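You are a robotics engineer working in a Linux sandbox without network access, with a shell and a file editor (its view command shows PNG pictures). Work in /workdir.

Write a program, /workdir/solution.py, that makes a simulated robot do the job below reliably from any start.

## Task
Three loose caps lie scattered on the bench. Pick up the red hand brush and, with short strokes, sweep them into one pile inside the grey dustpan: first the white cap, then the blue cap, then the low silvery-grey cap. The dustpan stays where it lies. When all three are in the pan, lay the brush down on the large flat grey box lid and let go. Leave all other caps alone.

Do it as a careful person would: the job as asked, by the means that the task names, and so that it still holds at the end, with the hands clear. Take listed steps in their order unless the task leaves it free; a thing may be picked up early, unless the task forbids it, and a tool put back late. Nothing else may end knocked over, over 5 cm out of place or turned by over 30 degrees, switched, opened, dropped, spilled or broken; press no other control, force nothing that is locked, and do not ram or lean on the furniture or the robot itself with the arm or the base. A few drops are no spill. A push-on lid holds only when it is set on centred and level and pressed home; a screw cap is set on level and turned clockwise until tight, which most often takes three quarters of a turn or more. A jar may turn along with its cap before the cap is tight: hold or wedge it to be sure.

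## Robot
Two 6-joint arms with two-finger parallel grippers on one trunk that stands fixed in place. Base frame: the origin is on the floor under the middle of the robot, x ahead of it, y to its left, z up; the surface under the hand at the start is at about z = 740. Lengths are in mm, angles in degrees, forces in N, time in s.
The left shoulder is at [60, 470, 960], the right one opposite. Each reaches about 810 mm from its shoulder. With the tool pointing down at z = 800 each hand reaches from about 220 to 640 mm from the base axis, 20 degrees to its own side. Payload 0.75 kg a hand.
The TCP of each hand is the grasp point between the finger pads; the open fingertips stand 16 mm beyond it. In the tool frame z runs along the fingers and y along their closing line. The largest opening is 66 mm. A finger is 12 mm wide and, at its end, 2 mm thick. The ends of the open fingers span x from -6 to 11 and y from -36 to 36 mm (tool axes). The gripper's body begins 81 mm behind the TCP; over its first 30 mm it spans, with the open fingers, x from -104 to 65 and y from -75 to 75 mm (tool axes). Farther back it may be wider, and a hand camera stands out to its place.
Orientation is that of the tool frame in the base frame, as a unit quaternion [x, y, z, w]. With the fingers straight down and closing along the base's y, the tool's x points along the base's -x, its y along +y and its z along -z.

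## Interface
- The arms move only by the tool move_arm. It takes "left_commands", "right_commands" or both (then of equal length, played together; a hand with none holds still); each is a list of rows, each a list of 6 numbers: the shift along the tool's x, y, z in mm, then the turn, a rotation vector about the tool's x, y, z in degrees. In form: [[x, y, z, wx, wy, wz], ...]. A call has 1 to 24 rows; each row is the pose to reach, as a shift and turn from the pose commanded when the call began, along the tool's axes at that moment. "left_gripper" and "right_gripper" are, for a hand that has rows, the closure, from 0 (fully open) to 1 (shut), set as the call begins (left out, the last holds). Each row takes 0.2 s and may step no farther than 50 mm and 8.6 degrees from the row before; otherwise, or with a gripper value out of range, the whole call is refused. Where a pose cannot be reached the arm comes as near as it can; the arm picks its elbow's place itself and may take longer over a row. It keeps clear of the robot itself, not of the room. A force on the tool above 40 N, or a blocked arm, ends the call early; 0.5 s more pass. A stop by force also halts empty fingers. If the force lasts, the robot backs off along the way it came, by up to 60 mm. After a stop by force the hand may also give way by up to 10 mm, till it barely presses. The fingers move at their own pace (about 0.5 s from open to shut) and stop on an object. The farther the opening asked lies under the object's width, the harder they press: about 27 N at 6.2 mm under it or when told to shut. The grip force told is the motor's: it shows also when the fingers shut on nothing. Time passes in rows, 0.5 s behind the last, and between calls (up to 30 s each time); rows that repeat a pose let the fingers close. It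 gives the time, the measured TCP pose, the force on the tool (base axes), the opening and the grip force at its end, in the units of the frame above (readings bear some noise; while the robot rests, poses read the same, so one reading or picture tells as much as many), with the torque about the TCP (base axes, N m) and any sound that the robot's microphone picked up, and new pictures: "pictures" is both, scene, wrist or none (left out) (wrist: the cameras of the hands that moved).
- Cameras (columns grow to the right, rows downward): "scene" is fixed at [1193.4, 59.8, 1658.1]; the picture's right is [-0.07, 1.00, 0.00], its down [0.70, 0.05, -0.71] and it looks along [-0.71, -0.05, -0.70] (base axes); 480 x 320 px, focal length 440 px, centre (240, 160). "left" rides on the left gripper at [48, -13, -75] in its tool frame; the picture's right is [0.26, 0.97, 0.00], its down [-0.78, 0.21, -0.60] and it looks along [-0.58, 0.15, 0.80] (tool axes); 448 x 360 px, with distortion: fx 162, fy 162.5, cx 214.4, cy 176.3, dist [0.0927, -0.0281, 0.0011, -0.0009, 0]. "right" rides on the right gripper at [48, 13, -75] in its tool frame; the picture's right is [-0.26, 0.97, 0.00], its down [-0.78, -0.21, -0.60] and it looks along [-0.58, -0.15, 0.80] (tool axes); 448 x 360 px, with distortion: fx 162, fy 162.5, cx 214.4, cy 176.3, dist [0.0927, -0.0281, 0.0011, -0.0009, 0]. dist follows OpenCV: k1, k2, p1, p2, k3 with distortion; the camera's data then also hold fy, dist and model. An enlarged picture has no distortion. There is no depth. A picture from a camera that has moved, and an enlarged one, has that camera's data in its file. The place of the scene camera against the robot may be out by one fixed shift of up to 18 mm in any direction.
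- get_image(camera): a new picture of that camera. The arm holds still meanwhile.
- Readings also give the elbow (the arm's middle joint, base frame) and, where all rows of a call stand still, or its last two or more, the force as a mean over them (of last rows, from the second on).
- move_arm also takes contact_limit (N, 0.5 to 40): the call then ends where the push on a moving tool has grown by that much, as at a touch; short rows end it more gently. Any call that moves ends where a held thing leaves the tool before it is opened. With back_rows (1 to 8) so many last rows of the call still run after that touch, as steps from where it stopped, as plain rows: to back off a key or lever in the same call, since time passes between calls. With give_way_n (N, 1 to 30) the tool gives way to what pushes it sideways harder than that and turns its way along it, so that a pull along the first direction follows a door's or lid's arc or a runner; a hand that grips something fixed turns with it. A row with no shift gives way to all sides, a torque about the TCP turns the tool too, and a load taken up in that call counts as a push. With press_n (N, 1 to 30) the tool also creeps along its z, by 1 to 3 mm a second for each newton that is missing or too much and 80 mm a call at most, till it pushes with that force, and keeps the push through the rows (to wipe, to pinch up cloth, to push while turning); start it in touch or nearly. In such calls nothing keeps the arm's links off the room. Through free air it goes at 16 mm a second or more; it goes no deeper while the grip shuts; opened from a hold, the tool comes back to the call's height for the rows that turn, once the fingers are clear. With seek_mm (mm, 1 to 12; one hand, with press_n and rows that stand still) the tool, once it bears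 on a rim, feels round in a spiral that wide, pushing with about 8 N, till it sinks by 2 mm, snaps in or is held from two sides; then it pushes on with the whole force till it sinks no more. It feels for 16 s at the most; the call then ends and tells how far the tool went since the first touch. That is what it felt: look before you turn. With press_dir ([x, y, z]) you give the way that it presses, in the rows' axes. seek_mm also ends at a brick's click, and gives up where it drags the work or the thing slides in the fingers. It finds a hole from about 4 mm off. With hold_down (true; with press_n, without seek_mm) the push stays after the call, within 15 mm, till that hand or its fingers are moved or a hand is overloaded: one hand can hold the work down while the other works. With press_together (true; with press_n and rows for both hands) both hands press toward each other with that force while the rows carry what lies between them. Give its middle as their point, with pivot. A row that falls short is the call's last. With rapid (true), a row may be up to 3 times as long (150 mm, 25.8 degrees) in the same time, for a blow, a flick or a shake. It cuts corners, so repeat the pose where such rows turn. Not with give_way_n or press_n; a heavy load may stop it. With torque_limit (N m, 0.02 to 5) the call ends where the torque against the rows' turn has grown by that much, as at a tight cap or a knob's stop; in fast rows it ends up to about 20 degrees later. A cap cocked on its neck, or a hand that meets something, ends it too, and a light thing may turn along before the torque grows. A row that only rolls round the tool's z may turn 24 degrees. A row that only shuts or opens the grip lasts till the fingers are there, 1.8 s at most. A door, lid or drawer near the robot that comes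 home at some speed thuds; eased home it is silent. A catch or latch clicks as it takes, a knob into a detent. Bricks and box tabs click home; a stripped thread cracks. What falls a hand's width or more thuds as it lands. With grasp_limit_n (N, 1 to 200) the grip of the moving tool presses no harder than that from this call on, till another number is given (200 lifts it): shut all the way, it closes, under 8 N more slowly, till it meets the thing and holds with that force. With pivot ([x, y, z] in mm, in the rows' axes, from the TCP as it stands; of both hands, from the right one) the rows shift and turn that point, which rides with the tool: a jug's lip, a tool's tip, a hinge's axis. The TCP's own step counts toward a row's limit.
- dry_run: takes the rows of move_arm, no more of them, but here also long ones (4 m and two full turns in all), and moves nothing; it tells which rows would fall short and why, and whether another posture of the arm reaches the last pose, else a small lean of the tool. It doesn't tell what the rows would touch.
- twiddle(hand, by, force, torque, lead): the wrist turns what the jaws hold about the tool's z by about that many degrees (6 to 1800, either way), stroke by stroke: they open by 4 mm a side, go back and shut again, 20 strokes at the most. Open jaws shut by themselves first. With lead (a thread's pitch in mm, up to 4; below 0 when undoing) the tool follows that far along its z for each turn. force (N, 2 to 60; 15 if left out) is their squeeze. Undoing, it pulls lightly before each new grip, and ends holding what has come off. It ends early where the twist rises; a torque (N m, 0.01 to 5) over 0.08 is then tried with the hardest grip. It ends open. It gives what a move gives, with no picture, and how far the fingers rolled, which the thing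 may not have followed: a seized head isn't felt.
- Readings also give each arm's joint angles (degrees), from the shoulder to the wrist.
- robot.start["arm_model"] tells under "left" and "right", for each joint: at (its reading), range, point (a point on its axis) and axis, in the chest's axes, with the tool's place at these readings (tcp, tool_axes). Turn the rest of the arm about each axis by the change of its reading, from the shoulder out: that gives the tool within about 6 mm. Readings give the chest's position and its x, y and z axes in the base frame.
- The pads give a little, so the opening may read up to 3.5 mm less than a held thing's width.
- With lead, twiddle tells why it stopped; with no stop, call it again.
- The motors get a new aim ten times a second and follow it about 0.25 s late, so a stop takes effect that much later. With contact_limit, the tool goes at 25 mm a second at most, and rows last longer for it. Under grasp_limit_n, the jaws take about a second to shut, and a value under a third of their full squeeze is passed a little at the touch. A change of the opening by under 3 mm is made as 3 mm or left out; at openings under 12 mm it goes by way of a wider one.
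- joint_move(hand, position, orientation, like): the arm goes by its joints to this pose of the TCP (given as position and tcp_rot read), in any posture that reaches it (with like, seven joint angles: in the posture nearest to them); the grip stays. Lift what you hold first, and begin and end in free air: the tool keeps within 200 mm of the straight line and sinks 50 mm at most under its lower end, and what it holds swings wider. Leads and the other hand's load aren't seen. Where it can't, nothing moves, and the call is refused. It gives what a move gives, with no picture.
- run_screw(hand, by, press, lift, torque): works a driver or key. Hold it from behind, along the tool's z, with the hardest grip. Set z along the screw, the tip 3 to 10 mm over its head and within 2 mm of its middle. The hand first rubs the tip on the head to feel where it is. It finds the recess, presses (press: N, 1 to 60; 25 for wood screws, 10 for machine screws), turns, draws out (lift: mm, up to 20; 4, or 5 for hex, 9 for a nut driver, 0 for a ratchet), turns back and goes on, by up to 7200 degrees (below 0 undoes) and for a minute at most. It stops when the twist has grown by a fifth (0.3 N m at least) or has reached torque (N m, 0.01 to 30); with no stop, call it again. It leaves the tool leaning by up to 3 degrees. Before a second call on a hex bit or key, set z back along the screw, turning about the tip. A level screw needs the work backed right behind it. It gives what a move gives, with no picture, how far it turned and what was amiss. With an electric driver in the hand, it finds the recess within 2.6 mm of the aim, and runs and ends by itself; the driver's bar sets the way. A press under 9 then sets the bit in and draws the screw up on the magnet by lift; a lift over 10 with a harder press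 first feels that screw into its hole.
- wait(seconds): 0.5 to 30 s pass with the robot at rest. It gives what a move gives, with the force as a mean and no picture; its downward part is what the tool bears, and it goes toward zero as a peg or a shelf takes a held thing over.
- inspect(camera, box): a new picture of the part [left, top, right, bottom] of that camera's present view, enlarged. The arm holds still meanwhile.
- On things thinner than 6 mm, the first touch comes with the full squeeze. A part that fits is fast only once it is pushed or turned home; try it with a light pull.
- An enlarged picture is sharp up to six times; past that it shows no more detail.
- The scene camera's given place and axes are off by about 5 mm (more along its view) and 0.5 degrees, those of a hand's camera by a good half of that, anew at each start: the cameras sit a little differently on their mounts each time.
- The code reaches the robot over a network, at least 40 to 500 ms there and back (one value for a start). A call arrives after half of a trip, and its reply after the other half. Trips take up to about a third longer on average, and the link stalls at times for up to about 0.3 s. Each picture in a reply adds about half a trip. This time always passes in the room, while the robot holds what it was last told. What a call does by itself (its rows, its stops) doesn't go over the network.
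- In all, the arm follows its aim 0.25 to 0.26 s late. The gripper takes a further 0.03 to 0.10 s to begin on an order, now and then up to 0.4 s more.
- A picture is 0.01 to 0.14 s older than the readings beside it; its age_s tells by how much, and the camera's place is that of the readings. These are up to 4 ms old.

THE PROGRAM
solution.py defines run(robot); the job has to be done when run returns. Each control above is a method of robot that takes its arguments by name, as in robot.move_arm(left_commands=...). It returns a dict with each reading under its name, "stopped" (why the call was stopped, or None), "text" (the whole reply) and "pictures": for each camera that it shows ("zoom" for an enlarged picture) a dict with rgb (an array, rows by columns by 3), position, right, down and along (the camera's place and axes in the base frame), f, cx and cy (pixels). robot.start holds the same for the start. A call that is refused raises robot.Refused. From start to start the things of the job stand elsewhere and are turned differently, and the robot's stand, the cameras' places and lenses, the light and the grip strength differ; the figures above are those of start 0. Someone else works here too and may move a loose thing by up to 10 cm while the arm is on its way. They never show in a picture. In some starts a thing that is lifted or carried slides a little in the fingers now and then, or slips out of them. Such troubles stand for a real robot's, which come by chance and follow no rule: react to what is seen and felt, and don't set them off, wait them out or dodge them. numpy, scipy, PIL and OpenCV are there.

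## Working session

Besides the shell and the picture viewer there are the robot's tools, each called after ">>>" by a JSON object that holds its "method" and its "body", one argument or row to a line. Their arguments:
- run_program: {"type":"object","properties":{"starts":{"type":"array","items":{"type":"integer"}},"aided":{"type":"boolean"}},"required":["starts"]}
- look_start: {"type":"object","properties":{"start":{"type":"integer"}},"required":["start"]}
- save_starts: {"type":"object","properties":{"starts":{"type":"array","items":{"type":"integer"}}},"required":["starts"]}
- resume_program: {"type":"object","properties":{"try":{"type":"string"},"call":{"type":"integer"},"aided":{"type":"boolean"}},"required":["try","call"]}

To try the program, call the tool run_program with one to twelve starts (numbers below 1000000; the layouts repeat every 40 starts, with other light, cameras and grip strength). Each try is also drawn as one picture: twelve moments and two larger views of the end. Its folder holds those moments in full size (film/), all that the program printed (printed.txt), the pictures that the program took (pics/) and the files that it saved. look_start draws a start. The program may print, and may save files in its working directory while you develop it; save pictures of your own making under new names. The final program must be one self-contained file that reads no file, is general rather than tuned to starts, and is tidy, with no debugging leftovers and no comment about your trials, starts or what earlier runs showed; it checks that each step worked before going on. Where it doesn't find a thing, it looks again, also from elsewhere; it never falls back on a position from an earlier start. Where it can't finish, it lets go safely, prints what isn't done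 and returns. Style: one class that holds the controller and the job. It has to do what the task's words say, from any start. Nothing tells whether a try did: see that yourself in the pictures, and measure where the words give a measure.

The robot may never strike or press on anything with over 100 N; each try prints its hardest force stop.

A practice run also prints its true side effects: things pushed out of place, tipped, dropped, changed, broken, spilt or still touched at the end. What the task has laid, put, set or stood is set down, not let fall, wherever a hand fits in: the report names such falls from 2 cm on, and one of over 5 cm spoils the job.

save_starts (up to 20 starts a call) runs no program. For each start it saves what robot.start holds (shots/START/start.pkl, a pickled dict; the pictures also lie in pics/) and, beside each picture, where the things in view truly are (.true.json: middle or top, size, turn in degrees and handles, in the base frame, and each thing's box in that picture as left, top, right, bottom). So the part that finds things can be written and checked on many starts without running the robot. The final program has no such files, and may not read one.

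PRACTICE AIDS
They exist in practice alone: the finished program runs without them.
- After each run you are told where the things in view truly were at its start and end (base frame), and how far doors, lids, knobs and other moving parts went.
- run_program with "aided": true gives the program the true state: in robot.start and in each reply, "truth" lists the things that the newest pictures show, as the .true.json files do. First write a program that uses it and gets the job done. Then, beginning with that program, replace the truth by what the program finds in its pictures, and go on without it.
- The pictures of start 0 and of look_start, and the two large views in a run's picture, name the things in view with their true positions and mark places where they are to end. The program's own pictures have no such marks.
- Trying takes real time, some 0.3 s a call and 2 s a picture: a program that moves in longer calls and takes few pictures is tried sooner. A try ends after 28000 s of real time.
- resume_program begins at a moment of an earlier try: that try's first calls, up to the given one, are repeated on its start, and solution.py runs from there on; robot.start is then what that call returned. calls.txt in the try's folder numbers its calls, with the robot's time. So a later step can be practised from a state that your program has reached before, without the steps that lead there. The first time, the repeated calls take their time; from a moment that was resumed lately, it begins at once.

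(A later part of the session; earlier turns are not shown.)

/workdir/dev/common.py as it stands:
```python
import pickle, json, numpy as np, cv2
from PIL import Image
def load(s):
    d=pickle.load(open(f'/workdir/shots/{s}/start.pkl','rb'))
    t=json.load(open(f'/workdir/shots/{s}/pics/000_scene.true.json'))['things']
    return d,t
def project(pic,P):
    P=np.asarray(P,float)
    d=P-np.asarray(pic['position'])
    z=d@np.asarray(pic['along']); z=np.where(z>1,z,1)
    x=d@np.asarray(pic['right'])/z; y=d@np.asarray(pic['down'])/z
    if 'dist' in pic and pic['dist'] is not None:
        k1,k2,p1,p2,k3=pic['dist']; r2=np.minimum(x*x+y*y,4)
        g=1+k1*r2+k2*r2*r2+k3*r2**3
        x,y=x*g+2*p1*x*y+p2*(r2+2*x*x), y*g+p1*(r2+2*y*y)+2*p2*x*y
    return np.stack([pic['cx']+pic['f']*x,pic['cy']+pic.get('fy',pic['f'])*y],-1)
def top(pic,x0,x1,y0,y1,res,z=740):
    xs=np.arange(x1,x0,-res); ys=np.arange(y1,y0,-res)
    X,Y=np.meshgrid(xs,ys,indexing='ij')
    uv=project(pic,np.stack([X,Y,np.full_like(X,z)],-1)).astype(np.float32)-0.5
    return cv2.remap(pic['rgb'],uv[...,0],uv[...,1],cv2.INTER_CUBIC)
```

```bash
cd /workdir && cat src/b_move.py src/c_see.py
```

```text
class Sweeper:
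    """The controller and the job. InterruptedError ends a step that went wrong, RuntimeError the job."""

    def __init__(self, robot):
        self.robot, self.reply = robot, robot.start
        self.state = np.zeros(6 * len(SLOT))
        self.cov = np.zeros((len(self.state),) * 2)
        self.found, self.lens = set(), {}
        self.sent, self.bias = {}, {}  # the pose last commanded, and what each joint has fallen short of it
        for hand in SIDE:
            self.reset(hand, 0, JOINT_SPREAD)
            self.reset(hand + " camera", 0, MOUNT_SPREAD)
            q = inverse(hand, self.reading(hand))
            self.sent[hand], self.bias[hand] = forward(hand, q - SAG * gravity(hand, q)), np.zeros(6)
        self.reset("wobble", 0, WOBBLE_SPREAD)
        self.holder, self.grip = None, None  # the hand with the brush, and its pose in the brush's frame
        self.tip_row, self.slide = 0.0, 0.0  # where the picture showed the brush's tip, and how far it slid since
        self.pan_age, self.route = 0, None
        self.swept, self.laid = [], False

    # ---------------------------------------------------------------- moving

    def reading(self, hand):
        return frame(self.reply[hand + "_position"], Rotation.from_quat(self.reply[hand + "_tcp_rot"]).as_matrix())

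    def opening(self, hand):
        return self.reply[hand + "_gripper_width"]

    def pose(self, hand):
        """Where the tool truly is."""
        q = inverse(hand, self.reading(hand))
        return forward(hand, q + self.state[SLOT[hand]] + FLEX * gravity(hand, q))

    def play(self, paths, pictures=False, **options):
        """Command these poses, one to a row."""
        count = max(map(len, paths.values()))
        paths = {hand: path + path[-1:] * (count - len(path)) for hand, path in paths.items()}
        for first in range(0, count, 24):
            call = dict(options)
            for hand, path in paths.items():
                start, part = self.sent[hand], path[first:first + 24]
                call[hand + "_commands"] = [[*local(start, pose[:3, 3]).tolist(),
                                             *(turn_between(start, pose) / DEG).tolist()] for pose in part]
            if pictures and first + 24 >= count:
                call["pictures"] = "wrist"
            self.reply = self.robot.move_arm(**call)
            stopped = self.reply["stopped"]
            for hand, path in paths.items():
                self.sent[hand] = self.reading(hand) if stopped else path[first:first + 24][-1]
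            if self.holder and self.opening(self.holder) < 8:
                self.note_fall()
                raise InterruptedError("the brush left the hand")
            if stopped:
                raise InterruptedError(stopped)

    def move(self, paths, touching=False, **options):
        """Take the tools through these true poses, leading each joint by its sag and friction."""
        mm, degrees = (149, 25) if options.get("rapid") else (49, 8.5)
        rows, ends = {}, {}
        for hand, path in paths.items():
            q, bias = inverse(hand, self.reading(hand)), self.bias[hand]
            load = gravity(hand, q)
            band = FRICTION + FRICTION_BY_LOAD * abs(load)
            pull = np.clip((inverse(hand, self.sent[hand]) + SAG * load + bias - q) / band, -1, 1)
            rows[hand] = [self.sent[hand]]
            for pose in path:
                aim = inverse(hand, pose)
                load = gravity(hand, aim)
                aim -= self.state[SLOT[hand]] + FLEX * load
                pull = np.clip(pull + (aim - q) / (0.08 * DEG), -1, 1)
                if len(rows[hand]) == 1:
                    tensed = forward(hand, q - SAG * gravity(hand, q) - bias + 0.9 * pull * band)
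                    rows[hand] += straight(rows[hand][-1], tensed, mm, degrees)
                led = aim - SAG * load - bias + pull * (FRICTION + FRICTION_BY_LOAD * abs(load))
                rows[hand] += straight(rows[hand][-1], forward(hand, led), mm, degrees)
                q = aim
            ends[hand] = q, abs(pull) > 0.99
        self.play({hand: poses[1:] for hand, poses in rows.items()}, **options)
        for hand, (aim, sliding) in ends.items():
            miss = inverse(hand, self.reading(hand)) - aim
            if not touching and abs(miss).max() < 2.5 * DEG:
                self.bias[hand] = np.clip(self.bias[hand] + 0.5 * sliding * np.clip(miss, -0.01, 0.01), -0.02, 0.02)

    def set_grip(self, hand, opening):
        self.play({hand: [self.sent[hand]] * 3}, **{hand + "_gripper": float(1 - opening / 66)})

    def aloft(self, hand, pose):
        """The pose, raised so far that hand and brush pass over everything on the bench."""
        points = np.array([(0, 36, 16), (0, -36, 16), (65, 0, -70), (30, 75, -81), (30, -75, -81)], float)
        if self.holder == hand:
            points = np.vstack([points, local(self.grip, body_points(self.grip, 0)[:, :3])])
        return within_reach(hand, raised(pose, max(0, TRANSIT - apply(pose, points)[:, 2].min())))

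    def descent(self, hand, pose):
        """Poses from high over a pose down to it, the last steps short."""
        top = self.aloft(hand, pose)[2, 3] - pose[2, 3]
        return [within_reach(hand, raised(pose, z)) for z in (130, 100, 70, 44, 24, 10) if z < top] + [pose]

    def flight(self, hand, target):
        """Poses that lead straight up, and then over to high above the target."""
        start = self.pose(hand)
        top = self.aloft(hand, start)
        lift = straight(start, top, 36) + [top] if top[2, 3] > start[2, 3] + 15 else []
        return lift + [self.aloft(hand, pose) for pose in swing(hand, top, self.aloft(hand, target))]

    def fly(self, hand, target, **options):
        """Fly to high above the target, once the other hand is out of the way."""
        self.rest("left" if hand == "right" else "right")
        self.move({hand: self.flight(hand, target)}, **options)

    def rest(self, hand):
        target = tool([330, 540 * SIDE[hand], 1100], 20 * DEG * SIDE[hand], 0)
        if norm(self.pose(hand)[:3, 3] - target[:3, 3]) > 60:
            self.move({hand: self.flight(hand, target)})

    # ---------------------------------------------------------------- the map

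    def known(self, name):
        return name in self.found

    def pose_of(self, name):
        return place(self.state[SLOT[name]])

    def spot_of(self, name):
        return self.state[SLOT[name]][:3].copy()

    def reset(self, name, value, spread):
        """Set an entry of the state anew, independent of all that was learnt."""
        slot = SLOT[name]
        self.state[slot] = value
        self.cov[slot, :], self.cov[:, slot] = 0, 0
        self.cov[slot, slot] = np.diag(np.square(spread))

    def loosen(self, name, spread):
        self.cov[SLOT[name], SLOT[name]] += np.diag(np.square(spread))

    def guess(self, name, value):
        """Put a thing on the map at a rough place."""
        height, tilt = (3, 1.5 * DEG) if name == "brush" else (0.5, 0)
        if name == "brush" and value[5]:
            height, tilt = 10, 4 * DEG
        self.reset(name, value, [60, 60, height, 0 if name in CAPS else 0.3, tilt, 0])

    def view_of(self, hand):
        """The newest picture of a hand's camera, prepared for measuring."""
        picture = self.reply["pictures"][hand]
        colour = np.log(cv2.GaussianBlur(picture["rgb"].astype(np.float32), (0, 0), 0.7) + 15)
        red = np.clip((colour[..., 0] - colour[..., 1:].max(-1) - 0.1) / 0.6, 0, 1)
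        joints = inverse(hand, self.reading(hand))
        camera = frame(picture["position"], np.column_stack([picture[k] for k in ("right", "down", "along")]))
        lens = Record(focal=np.array([picture["f"], picture.get("fy", picture["f"])]),
                      centre=np.array([picture["cx"], picture["cy"]]) - 0.5, dist=picture.get("dist", np.zeros(5)),
                      mount=np.linalg.inv(forward(hand, joints)) @ camera,
                      free={held: free_mask(hand, held, red.shape, picture["cx"]) for held in (False, True)})
        self.lens[hand] = lens
        return Record(hand=hand, lens=lens, joints=joints + FLEX * gravity(hand, joints), colour=colour, red=red,
                      grey=colour.mean(-1), free=lens.free[self.holder == hand])

    @staticmethod
    def camera(view, state):
        """Where the camera truly was, by this state."""
        joints = view.joints + state[SLOT[view.hand]] + state[SLOT["wobble"]]
        return forward(view.hand, joints) @ view.lens.mount @ place(state[SLOT[view.hand + " camera"]])

    def plan_view(self, view, image, points):
        """A picture's values at a grid of points, and where they are in free view."""
        pixels = project(view.lens, self.camera(view, self.state), points)
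        return sample(image, pixels), sample(view.free, pixels)

    def solve(self, view, name, points, pixels, normals, sigma, start):
        """Fit the state so that a thing's points lie on these pixels, along the normals.

        Returns the state, its covariance, the misses in pixels and how surprising the fit is.
        """
        def misses(state):
            seen = project(view.lens, self.camera(view, state), apply(place(state[SLOT[name]]), points))
            return ((seen - pixels) * normals).sum(-1)

        active = [i for key in (view.hand, view.hand + " camera", "wobble", name)
                  for i in range(SLOT[key].start, SLOT[key].stop) if self.cov[i, i] > 0]
        state, slope = start, np.zeros((len(points), len(start)))
        for step in range(6):
            miss = misses(state)
            if step % 3 == 0:
                for i in active:
                    slope[:, i] = (misses(state + 1e-4 * (np.arange(len(state)) == i)) - miss) / 1e-4
            noise = sigma ** 2 * (1 + (miss / (3.0 if step < 2 else 1.0)) ** 2 * (name not in CAPS))
            spread = slope @ self.cov @ slope.T
            total = spread + np.diag(noise)
            pull = np.linalg.solve(total, slope @ (state - self.state) - miss)
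            state = self.state + self.cov @ slope.T @ pull
        shared = slope @ self.cov
        return state, self.cov - shared.T @ np.linalg.solve(total, shared), misses(state), pull @ spread @ pull

    def accept(self, name, state, cov):
        self.state, self.cov = state, (cov + cov.T) / 2
        self.reset("wobble", 0, WOBBLE_SPREAD)
        self.found.add(name)

    # ---------------------------------------------------------------- things with straight edges

    def match(self, view, name, value, span, turns, most):
        """The best places of a thing's outline within span of value, as states with their scores."""
        step, pose = 4.0, place(value)
        eye = self.camera(view, self.state)[:3, 3]
        near = len(turns) < 30
        outlines = []
        for turn in turns:
            pose = place(value + [0, 0, 0, turn, 0, 0])
            points, _, dark = edge_samples(name, local(pose, eye if near else value[:3] + [0, 0, 600]))
            if name == "pan" and not near:
                points, dark = points[points[:, 0] <= PAN_LIP], dark[points[:, 0] <= PAN_LIP]
            outlines.append((apply(pose, points), dark @ pose[:3, :3].T))
        level = outlines[0][0][:, 2].mean()
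        if near:
            outlines = [(eye + (p - eye) * (level - eye[2]) / (p[:, 2:] - eye[2]), d) for p, d in outlines]
        every = np.concatenate([p[:, :2] for p, _ in outlines])
        low, count = every.min(0) - span, (2 * np.asarray(span) / step).astype(int) + 1
        image, free = self.plan_view(view, view.red if name == "brush" else view.grey,
                                     grid(low, every.max(0) + span + 3 * step, step, level))
        gx, gy = np.gradient(cv2.GaussianBlur(image, (0, 0), 1.0))
        scale = free / (np.hypot(gx, gy) + (0.008 if name == "lid" else 0.025))
        gx, gy, toll = gx * scale, gy * scale, np.float32(0.3) * free
        scores = np.zeros((len(turns), *count), np.float32)
        for score, (points, dark) in zip(scores, outlines):
            fields = {}
            for (i, j), (dx, dy) in zip(np.rint((points[:, :2] - span - low) / step).astype(int), dark[:, :2].tolist()):
                if (dx, dy) not in fields:
                    fields[dx, dy] = -(gx * dx + gy * dy) / max(np.hypot(dx, dy), 0.1) - toll
                score += fields[dx, dy][i:i + count[0], j:j + count[1]]
        shifts = (np.moveaxis(np.indices(count), 0, -1) * step - span)
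        if near:
            scores -= 1.5 * np.log1p((norm(shifts) / 10) ** 2 + (np.array(turns)[:, None, None] / (4 * DEG)) ** 2)
        best = scores.max(0)
        return [(value + [*shifts[i, j], 0, turns[scores[:, i, j].argmax()], 0, 0], best[i, j])
                for i, j in peaks(best, -np.inf, 5, most)]

    def snap(self, view, name, state, span):
        """For each visible edge point of a thing, the nearby edge in the picture."""
        camera, pose = self.camera(view, state), place(state[SLOT[name]])
        points, along, dark = edge_samples(name, local(pose, camera[:3, 3]))
        pixels, ahead, aside = (project(view.lens, camera, apply(pose, points + by)) for by in (0, along, dark))
        normals = (ahead - pixels)[:, ::-1] * [1, -1] / np.maximum(norm(ahead - pixels), 1e-9)[:, None]
        normals *= np.sign(((aside - pixels) * normals).sum(-1))[:, None]
        offsets = np.arange(-span - 1, span + 1.1, 0.25)
        profile = sample(view.red if name == "brush" else view.grey,
                         pixels[:, None] + offsets[:, None] * normals[:, None])
        drop, offsets = profile[:, :-8] - profile[:, 8:], offsets[4:-4]
        best = (drop * np.exp(-0.5 * (offsets / span) ** 2)).argmax(1)
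        visible = (sample(view.free, pixels[None])[0] > 0) & (norm(apply(pose, points) - camera[:3, 3]) < 800)
        least = {"brush": 0.2, "lid": 0.025}.get(name, 0.07)
        good = visible & (drop[np.arange(len(best)), best] > least) & (abs(offsets[best]) < span)
        return points[good], (pixels + offsets[best, None] * normals)[good], normals[good], visible.sum()

    def fit(self, view, name, value):
        """Pull a thing's outline from value onto the picture's edges; the map stays as it is."""
        state = self.state.copy()
        state[SLOT[name]] = value
        for span in (5, 3, 2):
            points, pixels, normals, visible = self.snap(view, name, state, span)
            if len(points) < 10:
                return Record(score=-np.inf, sure=False, visible=visible)
            state, cov, miss, surprise = self.solve(view, name, points, pixels, normals, 1.5, state)
        hits = int((abs(miss) < 1).sum())
        return Record(state=state, cov=cov, surprise=surprise, visible=visible, score=hits - 0.7 * (visible - hits),
                      sure=hits >= max(14, 0.55 * visible))

    def try_anew(self, view, name, value):
        """Like fit, but as if the thing had never been seen."""
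        kept = self.state.copy(), self.cov.copy()
        self.guess(name, value)
        result = self.fit(view, name, value)
        self.state, self.cov = kept
        return result

    def track(self, view, name):
        """Update a known thing from a view: True if seen, False if missing, None if out of view."""
        value = self.state[SLOT[name]].copy()
        expected = self.snap(view, name, self.state, 2)[3]
        if expected < 14:
            return None
        span, turns = (40, 2) if name == "bench" else (110, 7)
        (value, _), = self.match(view, name, value, (span, span), np.arange(-turns, turns + 1) * 3 * DEG, 1)
        result = self.fit(view, name, value)
        if name != "bench" and (not result.sure or result.surprise > 25):
            result = self.try_anew(view, name, value)
            result.sure &= result.score > 18
        if not result.sure or result.surprise > 25:
            return False if expected > 25 else None
        self.accept(name, result.state, result.cov)
        return True

    def search(self, views, name, middle, span, turns, rests=((0, BENCH),)):
        """Look for a thing anywhere in a region of these views and put it on the map."""
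        rough = [(score, view, value) for view in views for roll, z in rests
                 for value, score in self.match(view, name, np.array([*middle, z, 0, 0, roll]), span, turns, 2)]
        results = []
        for _, view, value in sorted(rough, key=lambda found: -found[0])[:4 * len(rests)]:
            starts = [value]
            if name == "pan":
                starts.append(value + [*(PAN_LIP * way(value[3])), np.pi, 0, 0])
            for start in starts:
                (start, _), = self.match(view, name, start, (24, 24), np.arange(-2, 3) * 2 * DEG, 1)
                results.append((self.try_anew(view, name, start), view))
        best, first = max(results, key=lambda found: found[0].score)
        if not best.sure or best.score < 15:
            return False
        self.accept(name, best.state, best.cov)
        for view in views:
            if view is not first:
                self.track(view, name)
        return True

    # ---------------------------------------------------------------- caps

    def rings(self, view, low, high):
        """What looks like a cap in a region: its rim's middle, and how blue and how white it is."""
        def response(z):
            return ring_response(*self.plan_view(view, view.colour, grid(low, high, 2.0, z)), 2.0)

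        foot = response(BENCH + 2)
        scores = {height: 0.6 * response(BENCH + height + 1) + 0.4 * foot for height in set(CAPS.values())}
        circle = np.array([way(a) for a in np.arange(0, 360, 15) * DEG])
        camera, found = self.camera(view, self.state), []
        eye = camera[:3, 3]
        for i, j in peaks(np.maximum(*scores.values()), 0.42, 18, 6):
            around = np.s_[max(i - 4, 0):i + 5, max(j - 4, 0):j + 5]
            rims, fits = {}, {}
            for height, score in scores.items():
                fits[height] = score[around].max()
                weight = np.maximum(score[around] - 0.8 * fits[height], 1e-9)
                cells = grid(low, high, 2.0, BENCH + height + 1)[around]
                rims[height] = (cells * weight[..., None]).sum((0, 1)) / weight.sum()
            rim = rims[max(fits, key=fits.get)]
            colour, free = self.plan_view(view, view.colour, rim + np.array([12, 20, 25, 55])[:, None, None] * circle)
            if free[2].mean() < 0.8 or norm(rim - eye) > 700 or self.edge_room(rim) < 0:
                continue
            around = np.percentile(colour[3], 65, axis=0)
            tint = np.median(colour[:2], (0, 1)) - around
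            if tint[2] - tint[0] > -0.2:
                pixels = {height: project(view.lens, camera, rims[height]) for height in rims}
                found.append(Record(view=view, spot=rim, rims=rims, pixels=pixels, score=max(fits.values()),
                                    blue=tint[2] - tint[0], light=np.percentile(colour[:3].mean(-1), 20) - around.mean()))
        return found
```

```bash
cd /workdir && cat src/d_look.py src/e_plan.py
```

```text
    def see_cap(self, name, ring):
        """Update a cap from a ring that was taken for it."""
        view, height = ring.view, CAPS[name] + 1
        rim = ring.rims[CAPS[name]]
        value = np.array([*rim[:2], BENCH, 0, 0, 0])
        if not self.known(name) or norm(rim[:2] - self.spot_of(name)[:2]) > 9:
            self.guess(name, value)
        start = self.state.copy()
        start[SLOT[name]] = value
        pixel = ring.pixels[CAPS[name]]
        state, cov, _, _ = self.solve(view, name, np.array([(0, 0, height)] * 2), pixel, np.eye(2), 1.2, start)
        self.accept(name, state, cov)

    def track_caps(self, view, middle, span):
        """Update the caps that a view shows round a place, and give their names."""
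        rings = self.rings(view, middle[:2] - span, middle[:2] + span)

        def merit(name, ring):
            if ring is None:
                return 0.0
            if (ring.blue > 0.35) != (name == "blue"):
                return -np.inf
            spread = 8 + min(12, np.sqrt(self.cov[SLOT[name], SLOT[name]][0, 0]))
            looks = {"white": 8 * min(0, ring.light - 0.05), "grey": -4 * max(0, ring.light - 0.1), "blue": 2}[name]
            return 16 * (ring.score - 0.36) + looks - np.log1p((norm((ring.spot - self.spot_of(name))[:2]) / spread) ** 2)

        best = max(permutations(rings + [None] * len(CAPS), len(CAPS)), key=lambda pick: sum(map(merit, CAPS, pick)))
        seen = [(name, ring) for name, ring in zip(CAPS, best) if ring]
        for name, ring in seen:
            self.see_cap(name, ring)
        return [name for name, _ in seen]

    def search_caps(self, views):
        """Find the caps anywhere in these views and tell them apart by their colour."""
        groups = []
        rings = [ring for view in views for ring in self.rings(view, np.array([150, -350]), np.array([820, 560]))]
        for ring in sorted(rings, key=lambda ring: -ring.score):
            near = [group for group in groups if norm((group[0].spot - ring.spot)[:2]) < 32]
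            if near:
                near[0].append(ring)
            elif ring.score > 0.52:
                groups.append([ring])
        groups.sort(key=lambda group: -sum(ring.score - 0.4 for ring in group))
        blue = [group for group in groups if group[0].blue > 0.35]
        pale = [group for group in groups if group[0].blue <= 0.35][:2]
        pale.sort(key=lambda group: -min(ring.light for ring in group))
        if not blue or len(pale) < 2:
            return False
        white, grey = (min(ring.light for ring in group) for group in pale)
        if white < grey + 0.08:
            return False
        for name, group in zip(CAPS, (pale[0], blue[0], pale[1])):
            for ring in group:
                self.see_cap(name, ring)
        return True

    # ---------------------------------------------------------------- looking

    def search_brush(self, views, middle, span, z=BENCH):
        rests = [(roll * DEG, z + height) for roll, height in RESTS.items()]
        return self.search(views, "brush", middle, span, np.arange(0, 360, 4) * DEG, rests)

    def survey(self):
        """Find everything, from more and more places till all is found."""
        rounds = [
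            [((380, 330, 1120), 0, 12, (340, -300, 1120), 0, -5), ((500, 330, 1090), 0, 25, (440, -330, 1100), 0, 15),
             ((470, 110, 1040), 0, 20, (380, -380, 1080), 70, 5), ((340, 170, 1090), 0, -5, (380, -330, 1080), -40, 0),
             ((400, 260, 1060), -75, 12, (330, -540, 1100), -20, 0)],
            [((420, 420, 1090), 60, 10, (400, -200, 1050), 40, 10), ((380, 150, 1050), -30, 5, (330, -420, 1150), 0, 0),
             ((560, 300, 1050), -60, 20, (520, -380, 1050), 50, 20), ((330, 450, 1150), 0, 0, (330, -540, 1100), 0, 25)]]
        views = []
        for stations in rounds:
            for station in stations:
                targets = {hand: tool(at, heading * DEG, tilt * DEG)
                           for hand, (at, heading, tilt) in zip(SIDE, (station[:3], station[3:]))}
                self.move({hand: self.flight(hand, target) for hand, target in targets.items()}, pictures=True)
                views += [self.view_of(hand) for hand in SIDE]
            left, right = views[0::2], views[1::2]
            if not self.known("pan"):
                self.search(left[-5:], "pan", (520, 300), (300, 320), np.arange(0, 360, 4) * DEG)
            if not self.known("bench"):
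                self.search(left, "bench", (210, 500), (80, 220), np.arange(-3, 4) * 2 * DEG)
            if not self.known("lid"):
                self.search(right, "lid", (560, -300), (220, 300), np.arange(0, 180, 3) * DEG)
                for view, name in product(views, ("lid", "bench")):
                    if self.known(name) and (view.hand == "left") == (name == "lid"):
                        self.track(view, name)
            if not self.known("brush"):
                self.search_brush(right, (360, -280), (240, 340))
            if self.known("bench") and not self.known("white"):
                self.search_caps(views)
            missing = [name for name in (*EDGES, *CAPS) if not self.known(name)]
            if not missing:
                return
        raise RuntimeError("not found: " + ", ".join(missing))

    def viewpoint(self, hand, wanted, welcome, tried):
        """A pose from which the hand's camera sees the wanted points, and if it can the welcome ones."""
        holding, lens, land = self.holder == hand, self.lens[hand], self.terrain(CAPS)
        if holding:
            tilts, heights, aims = (40, 26), (0, 60), ((-0.62, -0.66), (-0.85, -0.58), (-0.5, -0.5), (-0.9, -0.8))
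        else:
            tilts, heights, aims = (0, 18, 36), (110, 190), ((0.1, -0.55), (0.5, -0.5), (-0.2, -0.7), (0.05, -0.3))
        points, middle = np.vstack([wanted, welcome]), wanted.mean(0)
        now, options = inverse(hand, self.pose(hand)), []
        for heading, tilt, height in product(np.arange(0, 360, 15) * DEG, tilts, heights):
            upright = tool(shoulder(hand) * [1, 1, 0] + [250, 0, 0], heading, tilt * DEG)
            upright = raised(upright, self.aloft(hand, upright)[2, 3] + height)
            for x, y in aims:
                camera = upright @ lens.mount
                ray = camera[:3, :3] @ [x * SIDE[hand], y, 1]
                pose = shifted(upright, middle - camera[:3, 3] - ray * (middle[2] - camera[2, 3]) / ray[2])
                if not reachable(hand, pose) or (holding and norm(apply(pose, local(self.grip, (142, 0, 57)))
                                                                  - shoulder(hand)) > 850):
                    continue
                camera = pose @ lens.mount
                eye = camera[:3, 3]
                seen = sample(lens.free[holding], project(lens, camera, points)[None])[0] > 0
                sight = points + (eye - points) * (np.linspace(3, 50, 30)[:, None, None] / (eye[2] - points[:, 2:]))
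                seen &= (land.height[cells_at(sight)] < sight[..., 2] - BENCH).all(0)
                score = 10 * seen[:len(wanted)].mean() + 2.5 * seen[len(wanted):].sum() / max(len(welcome), 1)
                score -= 0.8 * abs(inverse(hand, pose) - now).max() + norm(eye - middle) / 250
                options.append((score - sum(4 * np.exp(-(norm(eye - other) / 110) ** 2) for other in tried), pose))
        return max(options, key=lambda option: option[0])[1] if options else None

    def look(self, hand, wanted, welcome=np.zeros((0, 3)), tried=None):
        """Take a picture of some points, and update the pan, the lid and the bench from it."""
        pose = self.viewpoint(hand, wanted, welcome, tried or [])
        if pose is None:
            return None
        self.fly(hand, pose, pictures=True)
        view = self.view_of(hand)
        if tried is not None:
            tried.append((pose @ view.lens.mount)[:3, 3])
        self.loosen(hand, WOBBLE_SPREAD / 2)
        self.loosen("pan", [1.5, 1.5, 0, 0.3 * DEG, 0, 0])
        view.seen = {name: self.track(view, name) for name in ("pan", "bench", "lid")}
        self.pan_age = {True: 0, None: self.pan_age + 1, False: np.inf}[view.seen["pan"]]
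        if self.holder == hand == "left":
            self.slide = (self.tip_row - self.brush_tip(view)) / 2
        return view

    @staticmethod
    def brush_tip(view):
        """The last row in which the held brush shows between the fingers; it falls as the brush slides."""
        middle = int(view.lens.centre[0])
        rows = (view.red[150:260, middle - 40:middle + 40] > 0.5).sum(1) >= 3
        return 150.0 + np.argmin(np.append(rows, False))

    def lip_points(self):
        return apply(self.pose_of("pan"), list(product((0, PAN_LIP), np.linspace(-118, 118, 7), [8])))

    def find_pan(self, hand):
        views, tried = [], []
        for _ in range(4):
            view = self.look(hand, self.lip_points(), tried=tried)
            if view is None:
                break
            views.append(view)
            if view.seen["pan"]:
                return
        if not views or not self.search(views, "pan", self.spot_of("pan")[:2], (160, 160), np.arange(0, 360, 4) * DEG):
            raise RuntimeError("the dustpan isn't to be seen")
        self.pan_age = 0

    def find_cap(self, name):
        """Look at a cap: where it should be, then round that place, then all over the bench."""
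        last, tried = self.spot_of(name), []
        spots = [last, last] + [last + 100 * way(a * DEG) for a in range(0, 360, 72)]
        spots += sorted(grid((270, -150), (760, 560), 160, BENCH).reshape(-1, 3), key=lambda spot: norm(spot - last))
        ring = np.array([r * way(a * DEG) + [0, 0, z] for r, z in ((29, 10), (48, 26)) for a in range(0, 360, 45)])
        for spot in spots:
            near = norm(spot - self.spot_of("pan")) < 260
            view = self.look("left", spot + ring, self.lip_points()[:None if near else 0], tried)
            if view is not None and name in self.track_caps(view, spot, 170):
                return
        raise RuntimeError(f"the {name} cap isn't to be seen")

    def brush_points(self):
        return apply(self.pose_of("brush"), list(product(np.linspace(-160, 160, 9), (-30, 30), [HANDLE_HEIGHT])))

    def find_brush(self):
        """Look at the brush with the nearer hand, and find out how it lies."""
        last, tried = self.spot_of("brush"), []
        for shift in [np.zeros(3)] * 2 + [170 * way(a * DEG) for a in range(0, 360, 60)]:
            hand = "left" if (last + shift)[1] > -30 else "right"
            view = self.look(hand, self.brush_points() + shift, tried=tried)
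            if view is not None and self.search_brush([view], (last + shift)[:2], (170, 170)):
                return
        self.found.discard("brush")
        self.survey()

    def check_brush(self, hand):
        """Whether the hand sees the brush from close by where the map has it; the map is refined."""
        before = self.state[SLOT["brush"]].copy()
        self.loosen("brush", [4, 4, 1, 1 * DEG, 0, 0])
        view = self.look(hand, self.brush_points())
        return bool(view is not None and self.track(view, "brush") and norm(self.spot_of("brush") - before[:3]) < 25)

    # ---------------------------------------------------------------- planning

    def terrain(self, without=()):
        """The heights of the things on the bench, cell by cell, and the room round them at each level."""
        height = np.zeros(CELLS, np.uint8)

        def paint(image, pose, x0, x1, y0, y1, value):
            corners = apply(pose, [(x0, y0, 0), (x1, y0, 0), (x1, y1, 0), (x0, y1, 0)])[:, :2]
            cv2.fillConvexPoly(image, np.rint((corners - CORNER)[:, ::-1] / CELL * 16).astype(np.int32), value, shift=4)

        pan, caps = self.pose_of("pan"), np.zeros(CELLS, np.uint8)
        paint(height, self.pose_of("lid"), -LID_HALF[0], LID_HALF[0], -LID_HALF[1], LID_HALF[1], int(LID_HEIGHT))
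        for depth, side in product(range(0, 170, 7), (1, -1)):
            paint(height, pan, depth, PAN_DEPTH, 119.5 * side, 121.5 * side, int(8 + 0.27 * depth))
        paint(height, pan, PAN_DEPTH - 3, PAN_DEPTH, -PAN_HALF, PAN_HALF, 51)
        paint(height, pan, PAN_DEPTH, PAN_LENGTH, -12, 12, 64)
        for name in CAPS.keys() - set(without):
            middle = np.rint((self.spot_of(name)[:2] - CORNER)[::-1] / CELL).astype(int).tolist()
            for image in [height] + [caps] * (name in self.swept):
                cv2.circle(image, middle, int(CAP_RADIUS / CELL), 26 if image is height else 1, -1)

        def room(blocked):
            return CELL * (cv2.distanceTransform(np.uint8(~blocked), cv2.DIST_L2, 5).ravel() - 0.5)

        floor = np.zeros(CELLS, np.uint8)
        paint(floor, pan, 0, PAN_DEPTH, -PAN_HALF, PAN_HALF, 1)
        return Record(height=height.ravel(), room=np.array([room(height > level) for level in LEVELS]),
                      outside=room((height > 0) | (floor > 0)), inside=room((height > 0) & (caps == 0)))

    def edge_room(self, points):
        """How far points lie within the bench's edges."""
        at = local(self.pose_of("bench"), points)
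        return np.minimum(np.minimum(at[..., 0], BENCH_DEPTH - at[..., 0]), -at[..., 1])

    def brush_room(self, land, spots, direction, height):
        """For each hold and each place of the cap: how much room the brush has; negative out of reach."""
        grip, cells = handle_grip(), cells_at(spots)
        body = body_points(grip, 22)
        x, y = spots[:, :2].T.astype(np.float32)
        far = self.spot_of("bench")[0] + BENCH_DEPTH + 20
        rooms = []
        for hold in HOLDS:
            brush = brush_at_cap(direction, hold, height)
            points, pose = apply(brush, body[:, :3]), brush @ grip
            levels, high = level_at(points[:, 2]), points[:, 2] > BENCH + 25
            room = np.minimum(x + np.float32((points[:, 0] - body[:, 3])[high].min() - PLATFORM_X),
                              np.float32(far - points[:, 0].max()) - x)
            for level, offset, radius in zip(levels.tolist(), cell_offsets(points).tolist(), body[:, 3].tolist()):
                if level < len(LEVELS) - 1:
                    np.minimum(room, land.room[level].take(cells + offset, mode="clip") - radius, out=room)
            (wx, wy, wz), (zx, zy, zz) = wrist("left", pose).tolist(), pose[:3, 2].tolist()
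            radius = np.maximum(np.hypot(x + wx, y + wy), 1)
            ex, ey = (x + wx) / radius, (y + wy) / radius
            slant = np.minimum(np.hypot(radius, wz) / 604, 1)
            droop = np.arccos(slant) - np.arctan2(wz, radius)
            bend = -(ex * zx + ey * zy) * np.sin(droop) - zz * np.cos(droop)
            room = np.minimum(room, 2 * np.minimum(float(np.sqrt(REACH ** 2 - wz ** 2)) - radius,
                                                   x + float(platform_gap(pose[:3, 3] - 55 * pose[:3, 2]))))
            easy = (bend > 0.22) & (radius > LEAST_RADIUS + 5) & (ex * float(brush[0, 0]) + ey * float(brush[1, 0]) > -0.85)
            rooms.append(np.where(easy, room, -1))
        return np.array(rooms)

    def cap_room(self, land, spots, turn):
        """How much room a cap has at these places when it moves at this angle to the way into the pan."""
        deep = local(self.pose_of("pan"), spots)[..., 0] > PAN_LIP + 20
        room = np.where(deep | (abs(turn) < 50 * DEG), land.inside[cells_at(spots)], land.outside[cells_at(spots)])
        room = np.minimum(room - CAP_RADIUS, self.edge_room(spots) - 8)
        for name in self.swept:
            room = np.where(norm(spots - self.spot_of(name)) < 2 * CAP_RADIUS - 14, -1, room)
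        return room

    @staticmethod
    def price(brush_room, cap_room, start, end, turn):
        """The price of strokes from start to end (in the pan's frame), for each hold."""
        _, along, pitch, roll = HOLDS.T[..., None]
        length = norm(end - start)
        mouth = (abs(end[:, 1]) < PAN_HALF) & (end[:, 0] < PAN_DEPTH) & (abs(turn) < 50 * DEG)
        mounts = mouth & (start[:, 0] < OVER_LIP) & (end[:, 0] > -38)
        mounting = np.where(end[:, 0] < -12, np.inf, 1 + (start[:, 0] < -55) + 6 * turn ** 2)
        awkward = 0.9 * roll ** 2 + 0.15 * (along < 50) + 0.35 * (along > 100) + 1.2 * (pitch - 3 * DEG)
        return (np.float32(awkward) + crowding(brush_room) + np.float32(14 * roll ** 2 + 1.5 * (along < 50)) * mounts
                + np.float32(1 + length / 200 + 0.4 * (length / 140) ** 2 + crowding(cap_room) + np.where(mounts, mounting, 0)))

    def pile_price(self, spots):
        """The price of leaving the next cap at these places: low where it adds well to the pile."""
        depth, side, _ = np.moveaxis(local(self.pose_of("pan"), spots), -1, 0)
        inside = (depth > PAN_LIP + CAP_RADIUS) & (depth < PAN_DEPTH - CAP_RADIUS) & (abs(side) < PAN_HALF - CAP_RADIUS)
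        if not self.swept:
            return np.where(inside, (depth - 145) ** 2 / 350 + side ** 2 / 700, np.inf)
        apart = np.array([np.maximum(0, norm(spots - self.spot_of(name)) - 2 * CAP_RADIUS) for name in self.swept])
        price = apart.min(0) ** 2 / 90 + apart.max(0) ** 2 / 300 + np.maximum(0, 90 - depth) ** 2 / 120
        if len(self.swept) == 1:
            price += np.maximum(0, 125 - depth) ** 2 / 900
        return np.where(inside, price, np.inf)

    def chart(self, name, land):
        """The price of the cheapest way to the pile from every place, on a 10 mm grid in the pan's frame."""
        pan = self.pose_of("pan")
        nodes = grid((-950, -950), (951, 951), 10, 0)
        world = apply(pan, nodes) * [1, 1, 0] + [0, 0, BENCH]
        used = (self.cap_room(land, world, 0) > 0) & (world[..., 1] > -300) & (norm(world - shoulder("left")) < 960)
        rows, columns = np.nonzero(used)
        number = np.full(used.shape, len(rows))
        number[used] = np.arange(len(rows))
        nodes, spots, costs, targets = nodes[used], world[used], [], []
        steps = [(a, b) for a, b in product(range(-4, 5), repeat=2) if sorted((abs(a), abs(b))) in
                 ([0, 1], [1, 4], [1, 2], [1, 1])]
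        for a, b in steps:
            turn, step = np.arctan2(b, a), 10 * np.array([a, b, 0])
            direction = self.state[SLOT["pan"]][3] + turn
            brush = np.pad(self.brush_room(land, spots, direction, CAPS[name]), ((0, 0), (0, 1)))
            cap = np.append(self.cap_room(land, spots, turn), 0)
            run = np.minimum(brush[:, :-1], self.brush_room(land, spots - RUN_UP * way(direction), direction, CAPS[name]))
            path = np.inf
            for count in range(1, int((LONGEST + 5) / norm(step)) + 1):
                target = number[np.clip(rows + count * a, 0, 190), np.clip(columns + count * b, 0, 190)]
                run, path = np.minimum(run, brush[:, target]), np.minimum(path, cap[target])
                if count * norm(step) > 19:
                    costs.append(self.price(run, path, nodes, nodes + count * step, turn).min(0))
                    targets.append(target)
        costs, targets = np.array(costs), np.array(targets)
        values = np.full(used.shape, 1e3, np.float32)
        values[used] = np.minimum(self.pile_price(spots), 1e3)
        for _ in range(60):
            risky = values + 0.1 * np.minimum(cv2.dilate(values, np.ones((3, 3))) - values, 20)
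            better = np.minimum(values[used], (costs + np.append(risky[used], np.inf)[targets]).min(0))
            if (values[used] - better).max() < 1e-3:
                break
            values[used] = better
        return Record(name=name, values=risky, pan=pan, things=self.landmarks(name))

    def landmarks(self, name):
        others = [self.spot_of(other) for other in (*CAPS, "lid") if other != name]
        return np.vstack([others, apply(self.pose_of("pan"), [(0, 120, 0), (0, -120, 0), (PAN_LENGTH, 0, 0)])])

    def next_stroke(self, name):
        """The best next stroke for a cap, or None if it is best left where it is."""
        land, cap, pan = self.terrain([name]), self.spot_of(name), self.pose_of("pan")
        if not self.route or self.route.name != name or norm(self.route.things - self.landmarks(name)).max() > 10:
            self.route = self.chart(name, land)
        lengths = np.arange(0, LONGEST + 1, 5)
        start, options = np.repeat(local(pan, cap)[None], len(lengths), 0), []
        for turn in np.arange(-23, 25) * 7.5 * DEG:
            direction = self.state[SLOT["pan"]][3] + turn
            ends = cap + lengths[:, None] * way(direction)
            gap = (-CAP_RADIUS - start[0, 0]) / max(np.cos(turn), 0.1)
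            flicks = abs(turn) < 50 * DEG and start[0, 0] < OVER_LIP and gap < LIP_GAP + 10 and abs(start[0, 1]) < PAN_HALF
            run_ups = np.array([max(RUN_UP, -FLICK_FROM - gap), RUN_UP]) if flicks else np.array([RUN_UP] * 2)
            room = self.brush_room(land, np.vstack([cap - run_ups[:, None] * way(direction), ends]), direction, CAPS[name])
            run = np.minimum.accumulate(room[:, 1:], 1)[:, 1:]
            path = self.cap_room(land, ends, turn)
            path = np.minimum.accumulate(np.where((lengths < 20) & (path > path[0] - 0.5), np.maximum(path, 12), path))
            at = local(self.route.pan, ends)[:, 1::-1] / 10 + 95
            after = np.minimum(self.value_at(at), self.pile_price(ends))
            price = self.price(run, path, start, local(pan, ends), turn) + after + 1.5 * flicks * (room[:, :1] < 8)
            price[:, lengths < 15] = np.inf
            for h, k in zip(*np.unravel_index(np.argsort(price, None)[:4], price.shape)):
                options.append(Record(price=price[h, k], direction=direction, hold=HOLDS[h], length=lengths[k], gap=gap,
                                      run_up=run_ups[int(room[h, 0] < 8)], mounts=start[0, 0] < OVER_LIP
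                                      and abs(turn) < 50 * DEG and gap < lengths[k] and self.in_pan(ends[k], OVER_LIP)))
        stay = self.pile_price(cap)
        for stroke in sorted(options, key=lambda option: option.price):
            if stroke.price >= min(stay - 0.5, 500):
                break
            if all(reachable("left", self.stroke_pose(name, stroke, at)) for at in (-stroke.run_up, stroke.length)):
                return stroke
        if np.isinf(stay):
            raise RuntimeError(f"the brush can't take the {name} cap to the pan's mouth")
        return None

    def value_at(self, at):
        """The chart's price at these grid places; a dead end next door counts as dear, not as endless."""
        corners = np.floor(at).astype(int)[:, None] + np.array(list(product((0, 1), repeat=2)))
        values = self.route.values[corners[..., 1].clip(0, 190), corners[..., 0].clip(0, 190)]
        weights = np.prod(1 - abs(at[:, None] - corners), -1)
        return (np.minimum(values, values.min(1, keepdims=True) + 25) * weights).sum(1)

    def in_pan(self, spot, least):
        depth, side, _ = local(self.pose_of("pan"), spot)
        return bool(least < depth < PAN_DEPTH and abs(side) < PAN_HALF)

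    def free_spot(self, grips, near):
        """A pose in which the brush stands clear on the bench and each hand can hold it by its grip."""
        land, options = self.terrain(), []
        spots = grid((260, -260), (700, 560), 20, BENCH).reshape(-1, 3)
        body = np.vstack([body_points(grip, 66) for grip in grips.values()])
        for heading in np.arange(0, 360, 15) * DEG:
            points = spots[:, None] + body[:, :3] @ rot_z(heading).T
            levels = level_at(points[0, :, 2])
            room = np.where(levels == 0, land.outside[cells_at(points)], land.room[levels, cells_at(points)])
            room = (np.minimum(room, points[..., 0] - PLATFORM_X) - body[:, 3]).min(1)
            room = np.minimum(room, self.edge_room(points[:, levels == 0]).min(1) - 20)
            price = 2 * crowding(room - 10) + np.maximum(0, 70 - room) / 30
            price += norm(spots - near[:3, 3]) / 250 + abs(wrap(heading - np.arctan2(near[1, 0], near[0, 0]))) / 2
            options += [(p, frame(spot, rot_z(heading))) for p, spot in zip(price, spots) if np.isfinite(p)]
        for _, pose in sorted(options, key=lambda option: option[0]):
            if all(reachable(hand, shifted(pose @ grip, 12 * way(a * DEG)))
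                   for hand, grip in grips.items() for a in range(0, 360, 90)):
                return pose
        return None
```

```bash
cd /workdir && cat src/f_job.py; ls dev; cat dev/offline.py
```

```text
    # ---------------------------------------------------------------- handling the brush

    def note_fall(self):
        """The brush is no longer in the hand; the map keeps only a rough idea of where it went."""
        self.note_brush(self.pose(self.holder) @ np.linalg.inv(self.grip), BENCH)
        self.found.discard("brush")

    def note_brush(self, pose, z):
        self.guess("brush", [*pose[:2, 3], z, np.arctan2(pose[1, 0], pose[0, 0]), 0, 0])
        self.holder = None

    def take(self, hand, grip, width):
        """Pick the brush up by this grip, in which it is about this wide."""
        if self.opening(hand) < 60:
            self.set_grip(hand, 66)
        if not self.check_brush(hand):
            self.found.discard("brush")
            raise InterruptedError("the brush isn't where it was")
        brush = self.pose_of("brush")
        target = frame([*brush[:2, 3], BENCH if brush[2, 3] < BENCH + 9 else brush[2, 3]],
                       rot_z(self.state[SLOT["brush"]][3])) @ grip
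        self.found.discard("brush")
        self.fly(hand, target)
        self.move({hand: self.descent(hand, target)})
        self.set_grip(hand, 0)
        if abs(self.opening(hand) - width) > 7:
            self.set_grip(hand, 66)
            raise InterruptedError("the grip missed the brush")
        self.holder, self.grip = hand, grip
        self.move({hand: self.flight(hand, target)}, pictures=True)
        self.loosen(hand, 2 * WOBBLE_SPREAD)
        self.tip_row, self.slide = self.brush_tip(self.view_of(hand)), 0.0

    def put(self, pose):
        """Stand the brush on its bristles in this pose, and let go."""
        hand, target = self.holder, raised(pose @ self.grip, np.clip(self.slide, 0, 10) - 2)
        self.fly(hand, target)
        self.move({hand: self.descent(hand, target)}, touching=True)
        self.note_brush(pose, pose[2, 3])
        self.set_grip(hand, self.opening(hand) + 8)
        self.set_grip(hand, 66)
        self.move({hand: self.flight(hand, target)})
        self.found.add("brush")

    def head_grips(self):
        """The grips on the brush's head by which the right hand can take it now, the plainest first."""
        options = sorted(product((0, 15, -15, 30, -30), (30, 48, 12), (0, 10, -10), (0, 180)),
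                         key=lambda o: abs(o[0] - 5) / 15 + abs(o[1] - 30) / 12 + abs(o[2]) / 4 + o[3] / 900)
        grips = [tool([along, 0, 52], turn * DEG, tilt * DEG, roll * DEG) for tilt, along, roll, turn in options]
        return grips

    def get_brush(self):
        """Bring the brush into the left hand, firmly seated."""
        if self.holder == "left" and self.slide > 3:
            spot = self.free_spot({"left": self.grip}, self.pose("left") @ np.linalg.inv(self.grip))
            if spot is not None:
                self.put(spot)
        for _ in range(4):
            if self.holder == "left":
                return
            if not self.holder:
                self.stand_brush()
                if self.can_take("left", handle_grip()):
                    self.take("left", handle_grip(), 21)
                    continue
            self.pass_over("right")
        raise InterruptedError("the brush didn't come into the left hand")

    def can_take(self, hand, grip):
        brush = self.pose_of("brush")
        body = body_points(grip, 66)[-6:]
        points = apply(brush, body[:, :3])
        room = self.terrain().room[level_at(points[:, 2]), cells_at(points)] - body[:, 3]
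        return room.min() > 0 and all(reachable(hand, shifted(brush @ grip, 5 * way(a * DEG))) for a in range(0, 360, 90))

    def stand_brush(self):
        """Make sure that the brush is on the map and stands on its bristles."""
        if not self.known("brush"):
            self.find_brush()
        if self.state[SLOT["brush"]][5]:
            raise RuntimeError("the brush lies on its side or back")

    def pass_over(self, hand):
        """With this hand, stand the brush where the other hand can take it."""
        brush = self.pose(hand) @ np.linalg.inv(self.grip) if self.holder else self.pose_of("brush")
        if hand == "right":
            grips = [self.grip] if self.holder else [g for g in self.head_grips() if self.can_take(hand, g)][:6]
            pairs = [{"right": grip, "left": handle_grip()} for grip in grips]
        else:
            pairs = [{"right": grip, "left": handle_grip()} for grip in self.head_grips() if self.lid_spot(grip) is not None][:6]
        for grips in pairs:
            spot = self.free_spot(grips, brush)
            if spot is not None:
                if not self.holder:
                    self.take(hand, grips[hand], 35 if hand == "right" else 21)
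                self.put(spot)
                return
        raise RuntimeError("the hands can't pass the brush to each other")

    def lid_spot(self, grip):
        """The pose nearest the lid's middle in which the right hand can stand the brush by this grip."""
        lid, options = self.pose_of("lid"), []
        for x, y, heading in product(range(-60, 61, 15), range(-45, 46, 15), np.arange(0, 360, 15) * DEG):
            pose = frame([x, y, LID_HEIGHT], rot_z(heading))
            margin = (LID_HALF - abs(apply(pose, [(-142, 0, 0), (-25, 0, 0), (142, 0, 0)])[:, :2])).min(1)
            if margin[1:].min() > 8:
                options.append((np.hypot(x, y) + 0.6 * max(0, 20 - margin[0]), lid @ pose))
        for _, pose in sorted(options, key=lambda option: option[0]):
            if all(reachable("right", shifted(pose @ grip, 8 * way(a * DEG))) for a in range(0, 360, 90)):
                return pose
        return None

    def find_lid(self):
        views, tried = [], []
        for _ in range(3):
            corners = apply(self.pose_of("lid"), list(product(np.linspace(-159, 159, 4), (-119, 0, 119), [LID_HEIGHT + 3])))
            views.append(self.look("right", corners, tried=tried))
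            if views[-1] is not None and views[-1].seen["lid"]:
                return
        self.found.discard("lid")
        self.survey()

    def lay_brush(self):
        """One step toward having the brush on the lid; sets laid once it is seen there."""
        if self.holder == "left":
            self.pass_over("left")
        elif self.holder == "right":
            self.put(self.lid_spot(self.grip))
        else:
            if not self.known("brush") or local(self.pose_of("lid"), self.spot_of("brush"))[2] > 9:
                if self.brush_on_lid():
                    self.laid = True
                    return
            self.stand_brush()
            self.find_lid()
            middle, best = self.spot_of("lid"), None
            for rank, grip in enumerate([g for g in self.head_grips() if self.can_take("right", g)][:10]):
                spot = self.lid_spot(grip)
                price = np.inf if spot is None else 3 * rank + norm(spot[:2, 3] - middle[:2])
                if price < (best[0] if best else np.inf):
                    best = price, grip
            if best:
                self.take("right", best[1], 35)
            else:
                self.pass_over("left")

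    def brush_on_lid(self):
        self.find_brush()
        self.find_lid()
        points = local(self.pose_of("lid"), apply(self.pose_of("brush"), [(-25, 0, 57), (125, 0, 57)]))
        return bool((abs(points[:, :2]) < LID_HALF).all())

    # ---------------------------------------------------------------- sweeping

    def stroke_pose(self, name, stroke, at):
        """The tool's pose when a stroke has carried the cap this far."""
        cap = self.spot_of(name) * [1, 1, 0] + at * way(stroke.direction)
        brush = shifted(brush_at_cap(stroke.direction, stroke.hold, CAPS[name]), cap)
        floor = 3.0 * self.in_pan(apply(brush, (stroke.hold[1], 0, 0)), 10)
        return raised(brush @ handle_grip() @ frame([0, 0, 0], rot_y(SINK)), floor + np.clip(self.slide, 0, 8))

    def sweep_stroke(self, name, stroke):
        """One stroke. The lip catches a slow cap, so the cap is set before it and then flicked over."""
        flick = stroke.mounts and stroke.gap < LIP_GAP + 10
        length = stroke.length
        if stroke.mounts:
            slant = np.cos(stroke.direction - self.state[SLOT["pan"]][3])
            length = stroke.gap + FLICK_TO / slant if flick else stroke.gap - LIP_GAP
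        start = self.stroke_pose(name, stroke, -stroke.run_up)
        steps = np.linspace(-stroke.run_up, length, int(np.ceil((length + stroke.run_up) / 22)) + 1)
        push = [self.stroke_pose(name, stroke, at) for at in steps]
        back = self.stroke_pose(name, stroke, length - 10)
        expected = self.spot_of(name) + length * way(stroke.direction)
        self.fly("left", start)
        if flick:
            self.move({"left": self.descent("left", start)}, touching=True)
        self.guess(name, [*expected, 0, 0, 0])
        if flick:
            self.move({"left": push[-1:]}, touching=True, rapid=True)
        else:
            self.move({"left": self.descent("left", start) + push + [push[-1], raised(back, 4)]}, touching=True)

    def sweep_step(self, name):
        """Look at a cap and give it one stroke; it counts as swept once it is seen in the pile."""
        self.get_brush()
        self.find_cap(name)
        if self.pan_age > 5:
            self.find_pan("left")
            self.find_cap(name)
        if self.slide > 3:
            self.get_brush()
        stroke = self.next_stroke(name)
        if stroke:
            self.sweep_stroke(name, stroke)
        else:
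            self.swept.append(name)

    # ---------------------------------------------------------------- the job

    def persist(self, step, done, tries):
        """Repeat a step till done; a step that was interrupted is taken up from the state it left."""
        mishaps = 0
        for _ in range(tries):
            try:
                step()
            except InterruptedError as mishap:
                print("trying again:", mishap)
                mishaps += 1
                if mishaps > 8:
                    break
            if done():
                return
        raise RuntimeError("too many tries")

    def withdraw(self):
        """Set down the brush if a hand still has it, and take both hands away."""
        if self.holder:
            spot = self.free_spot({self.holder: self.grip}, self.pose(self.holder) @ np.linalg.inv(self.grip))
            if spot is not None:
                self.put(spot)
        for hand in SIDE:
            self.rest(hand)

    def work(self):
        try:
            self.persist(self.survey, lambda: len(self.found) >= len(EDGES) + len(CAPS), 2)
            for name in CAPS:
                self.persist(lambda: self.sweep_step(name), lambda: name in self.swept, 45)
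            self.persist(self.lay_brush, lambda: self.laid, 14)
        except (RuntimeError, self.robot.Refused) as trouble:
            undone = [f"the {name} cap isn't in the pan" for name in CAPS if name not in self.swept]
            print(f"stopping: {trouble}; not done:", ", ".join(undone + ["the brush isn't on the lid"]))
        try:
            self.withdraw()
        except (InterruptedError, self.robot.Refused) as trouble:
            print("the hands couldn't withdraw:", trouble)


def run(robot):
    Sweeper(robot).work()
__pycache__
base.py
bench.py
camerr.py
collect.py
common.py
ctl.py
errmodel.py
exp.py
hyst.py
hyst2.py
lip.py
main.py
mock.py
mont.py
offline.py
plan.py
plantest.py
planviz.py
plat.py
see.py
slip.py
t_bias.py
t_cap.py
t_see.py
tops.py
truecam.py
views.py
xg.py
import sys,time,pickle; sys.path.insert(0,'/workdir/dev')
from main import *
from common import load
from plantest import LEFT,FRONT
np.set_printoptions(precision=1,suppress=True,linewidth=200)
def truth(tr):
    g=lambda k:[t for t in tr if t['name']==k]; o={}
    r=sorted(g('ribbed cap'),key=lambda c:-c['centre'][0])+g('short-shot cap')
    for n,c in zip(CAPS,r): o[n]=np.array([*c['centre'][:2],0])
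    p=g('dustpan')[0]; a=p['yaw']*DEG; o['pan']=np.array([*(p['centre'][:2]+171.5*way(a)[:2]),a+np.pi])
    for n,k in(('lid','packing box lid'),('brush','hand brush')): p=g(k)[0]; o[n]=np.array([*p['centre'][:2],p['yaw']*DEG])
    return o
def setup(n):
    d,t=load(n); s=Sweeper(Record(start=d)); tr=truth(t); tr['bench']=np.array([min(FRONT[n],tr['grey'][0]-16),LEFT[n],0])
    for k,v in tr.items(): s.state[SLOT[k]]=[*v[:2],BENCH,v[2],0,0]; s.found.add(k)
    for h in SIDE: s.view_of(h)
    return s
def simulate(n,noise=3,show=False):
    s=setup(n); rng=np.random.default_rng(n); o=f'{n:2d}'; t=time.time()
    for name in CAPS:
        k=0; first=None
        try:
            while k<40:
                st=s.next_stroke(name)
                if st is None: break
                if first is None: first=st.price
                L=st.length
                if st.mounts: L=st.gap+FLICK_TO/np.cos(st.direction-s.state[SLOT['pan']][3]) if st.gap<LIP_GAP+10 else st.gap-LIP_GAP
                if show: print(name,s.spot_of(name)[:2],local(s.pose_of('pan'),s.spot_of(name))[:2],'turn %d L %d'%(wrap(st.direction-s.state[SLOT['pan']][3])/DEG,L),st.hold/[1,1,DEG,DEG],st.mounts,round(st.price,1))
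                s.state[SLOT[name]][:3]+=L*way(st.direction)+np.r_[rng.normal(0,noise,2),0]; k+=1
        except RuntimeError as e: o+=f' | {name} FAIL after {k}'; break
        s.swept.append(name); o+=f' | {k:2d} ({first:3.0f}) {local(s.pose_of("pan"),s.spot_of(name))[:2].round()}'
    print(o,f'{time.time()-t:.0f}s',flush=True)
if __name__=='__main__':
    for n in sys.argv[1:]: simulate(int(n.strip('v')),show='v' in n)
```

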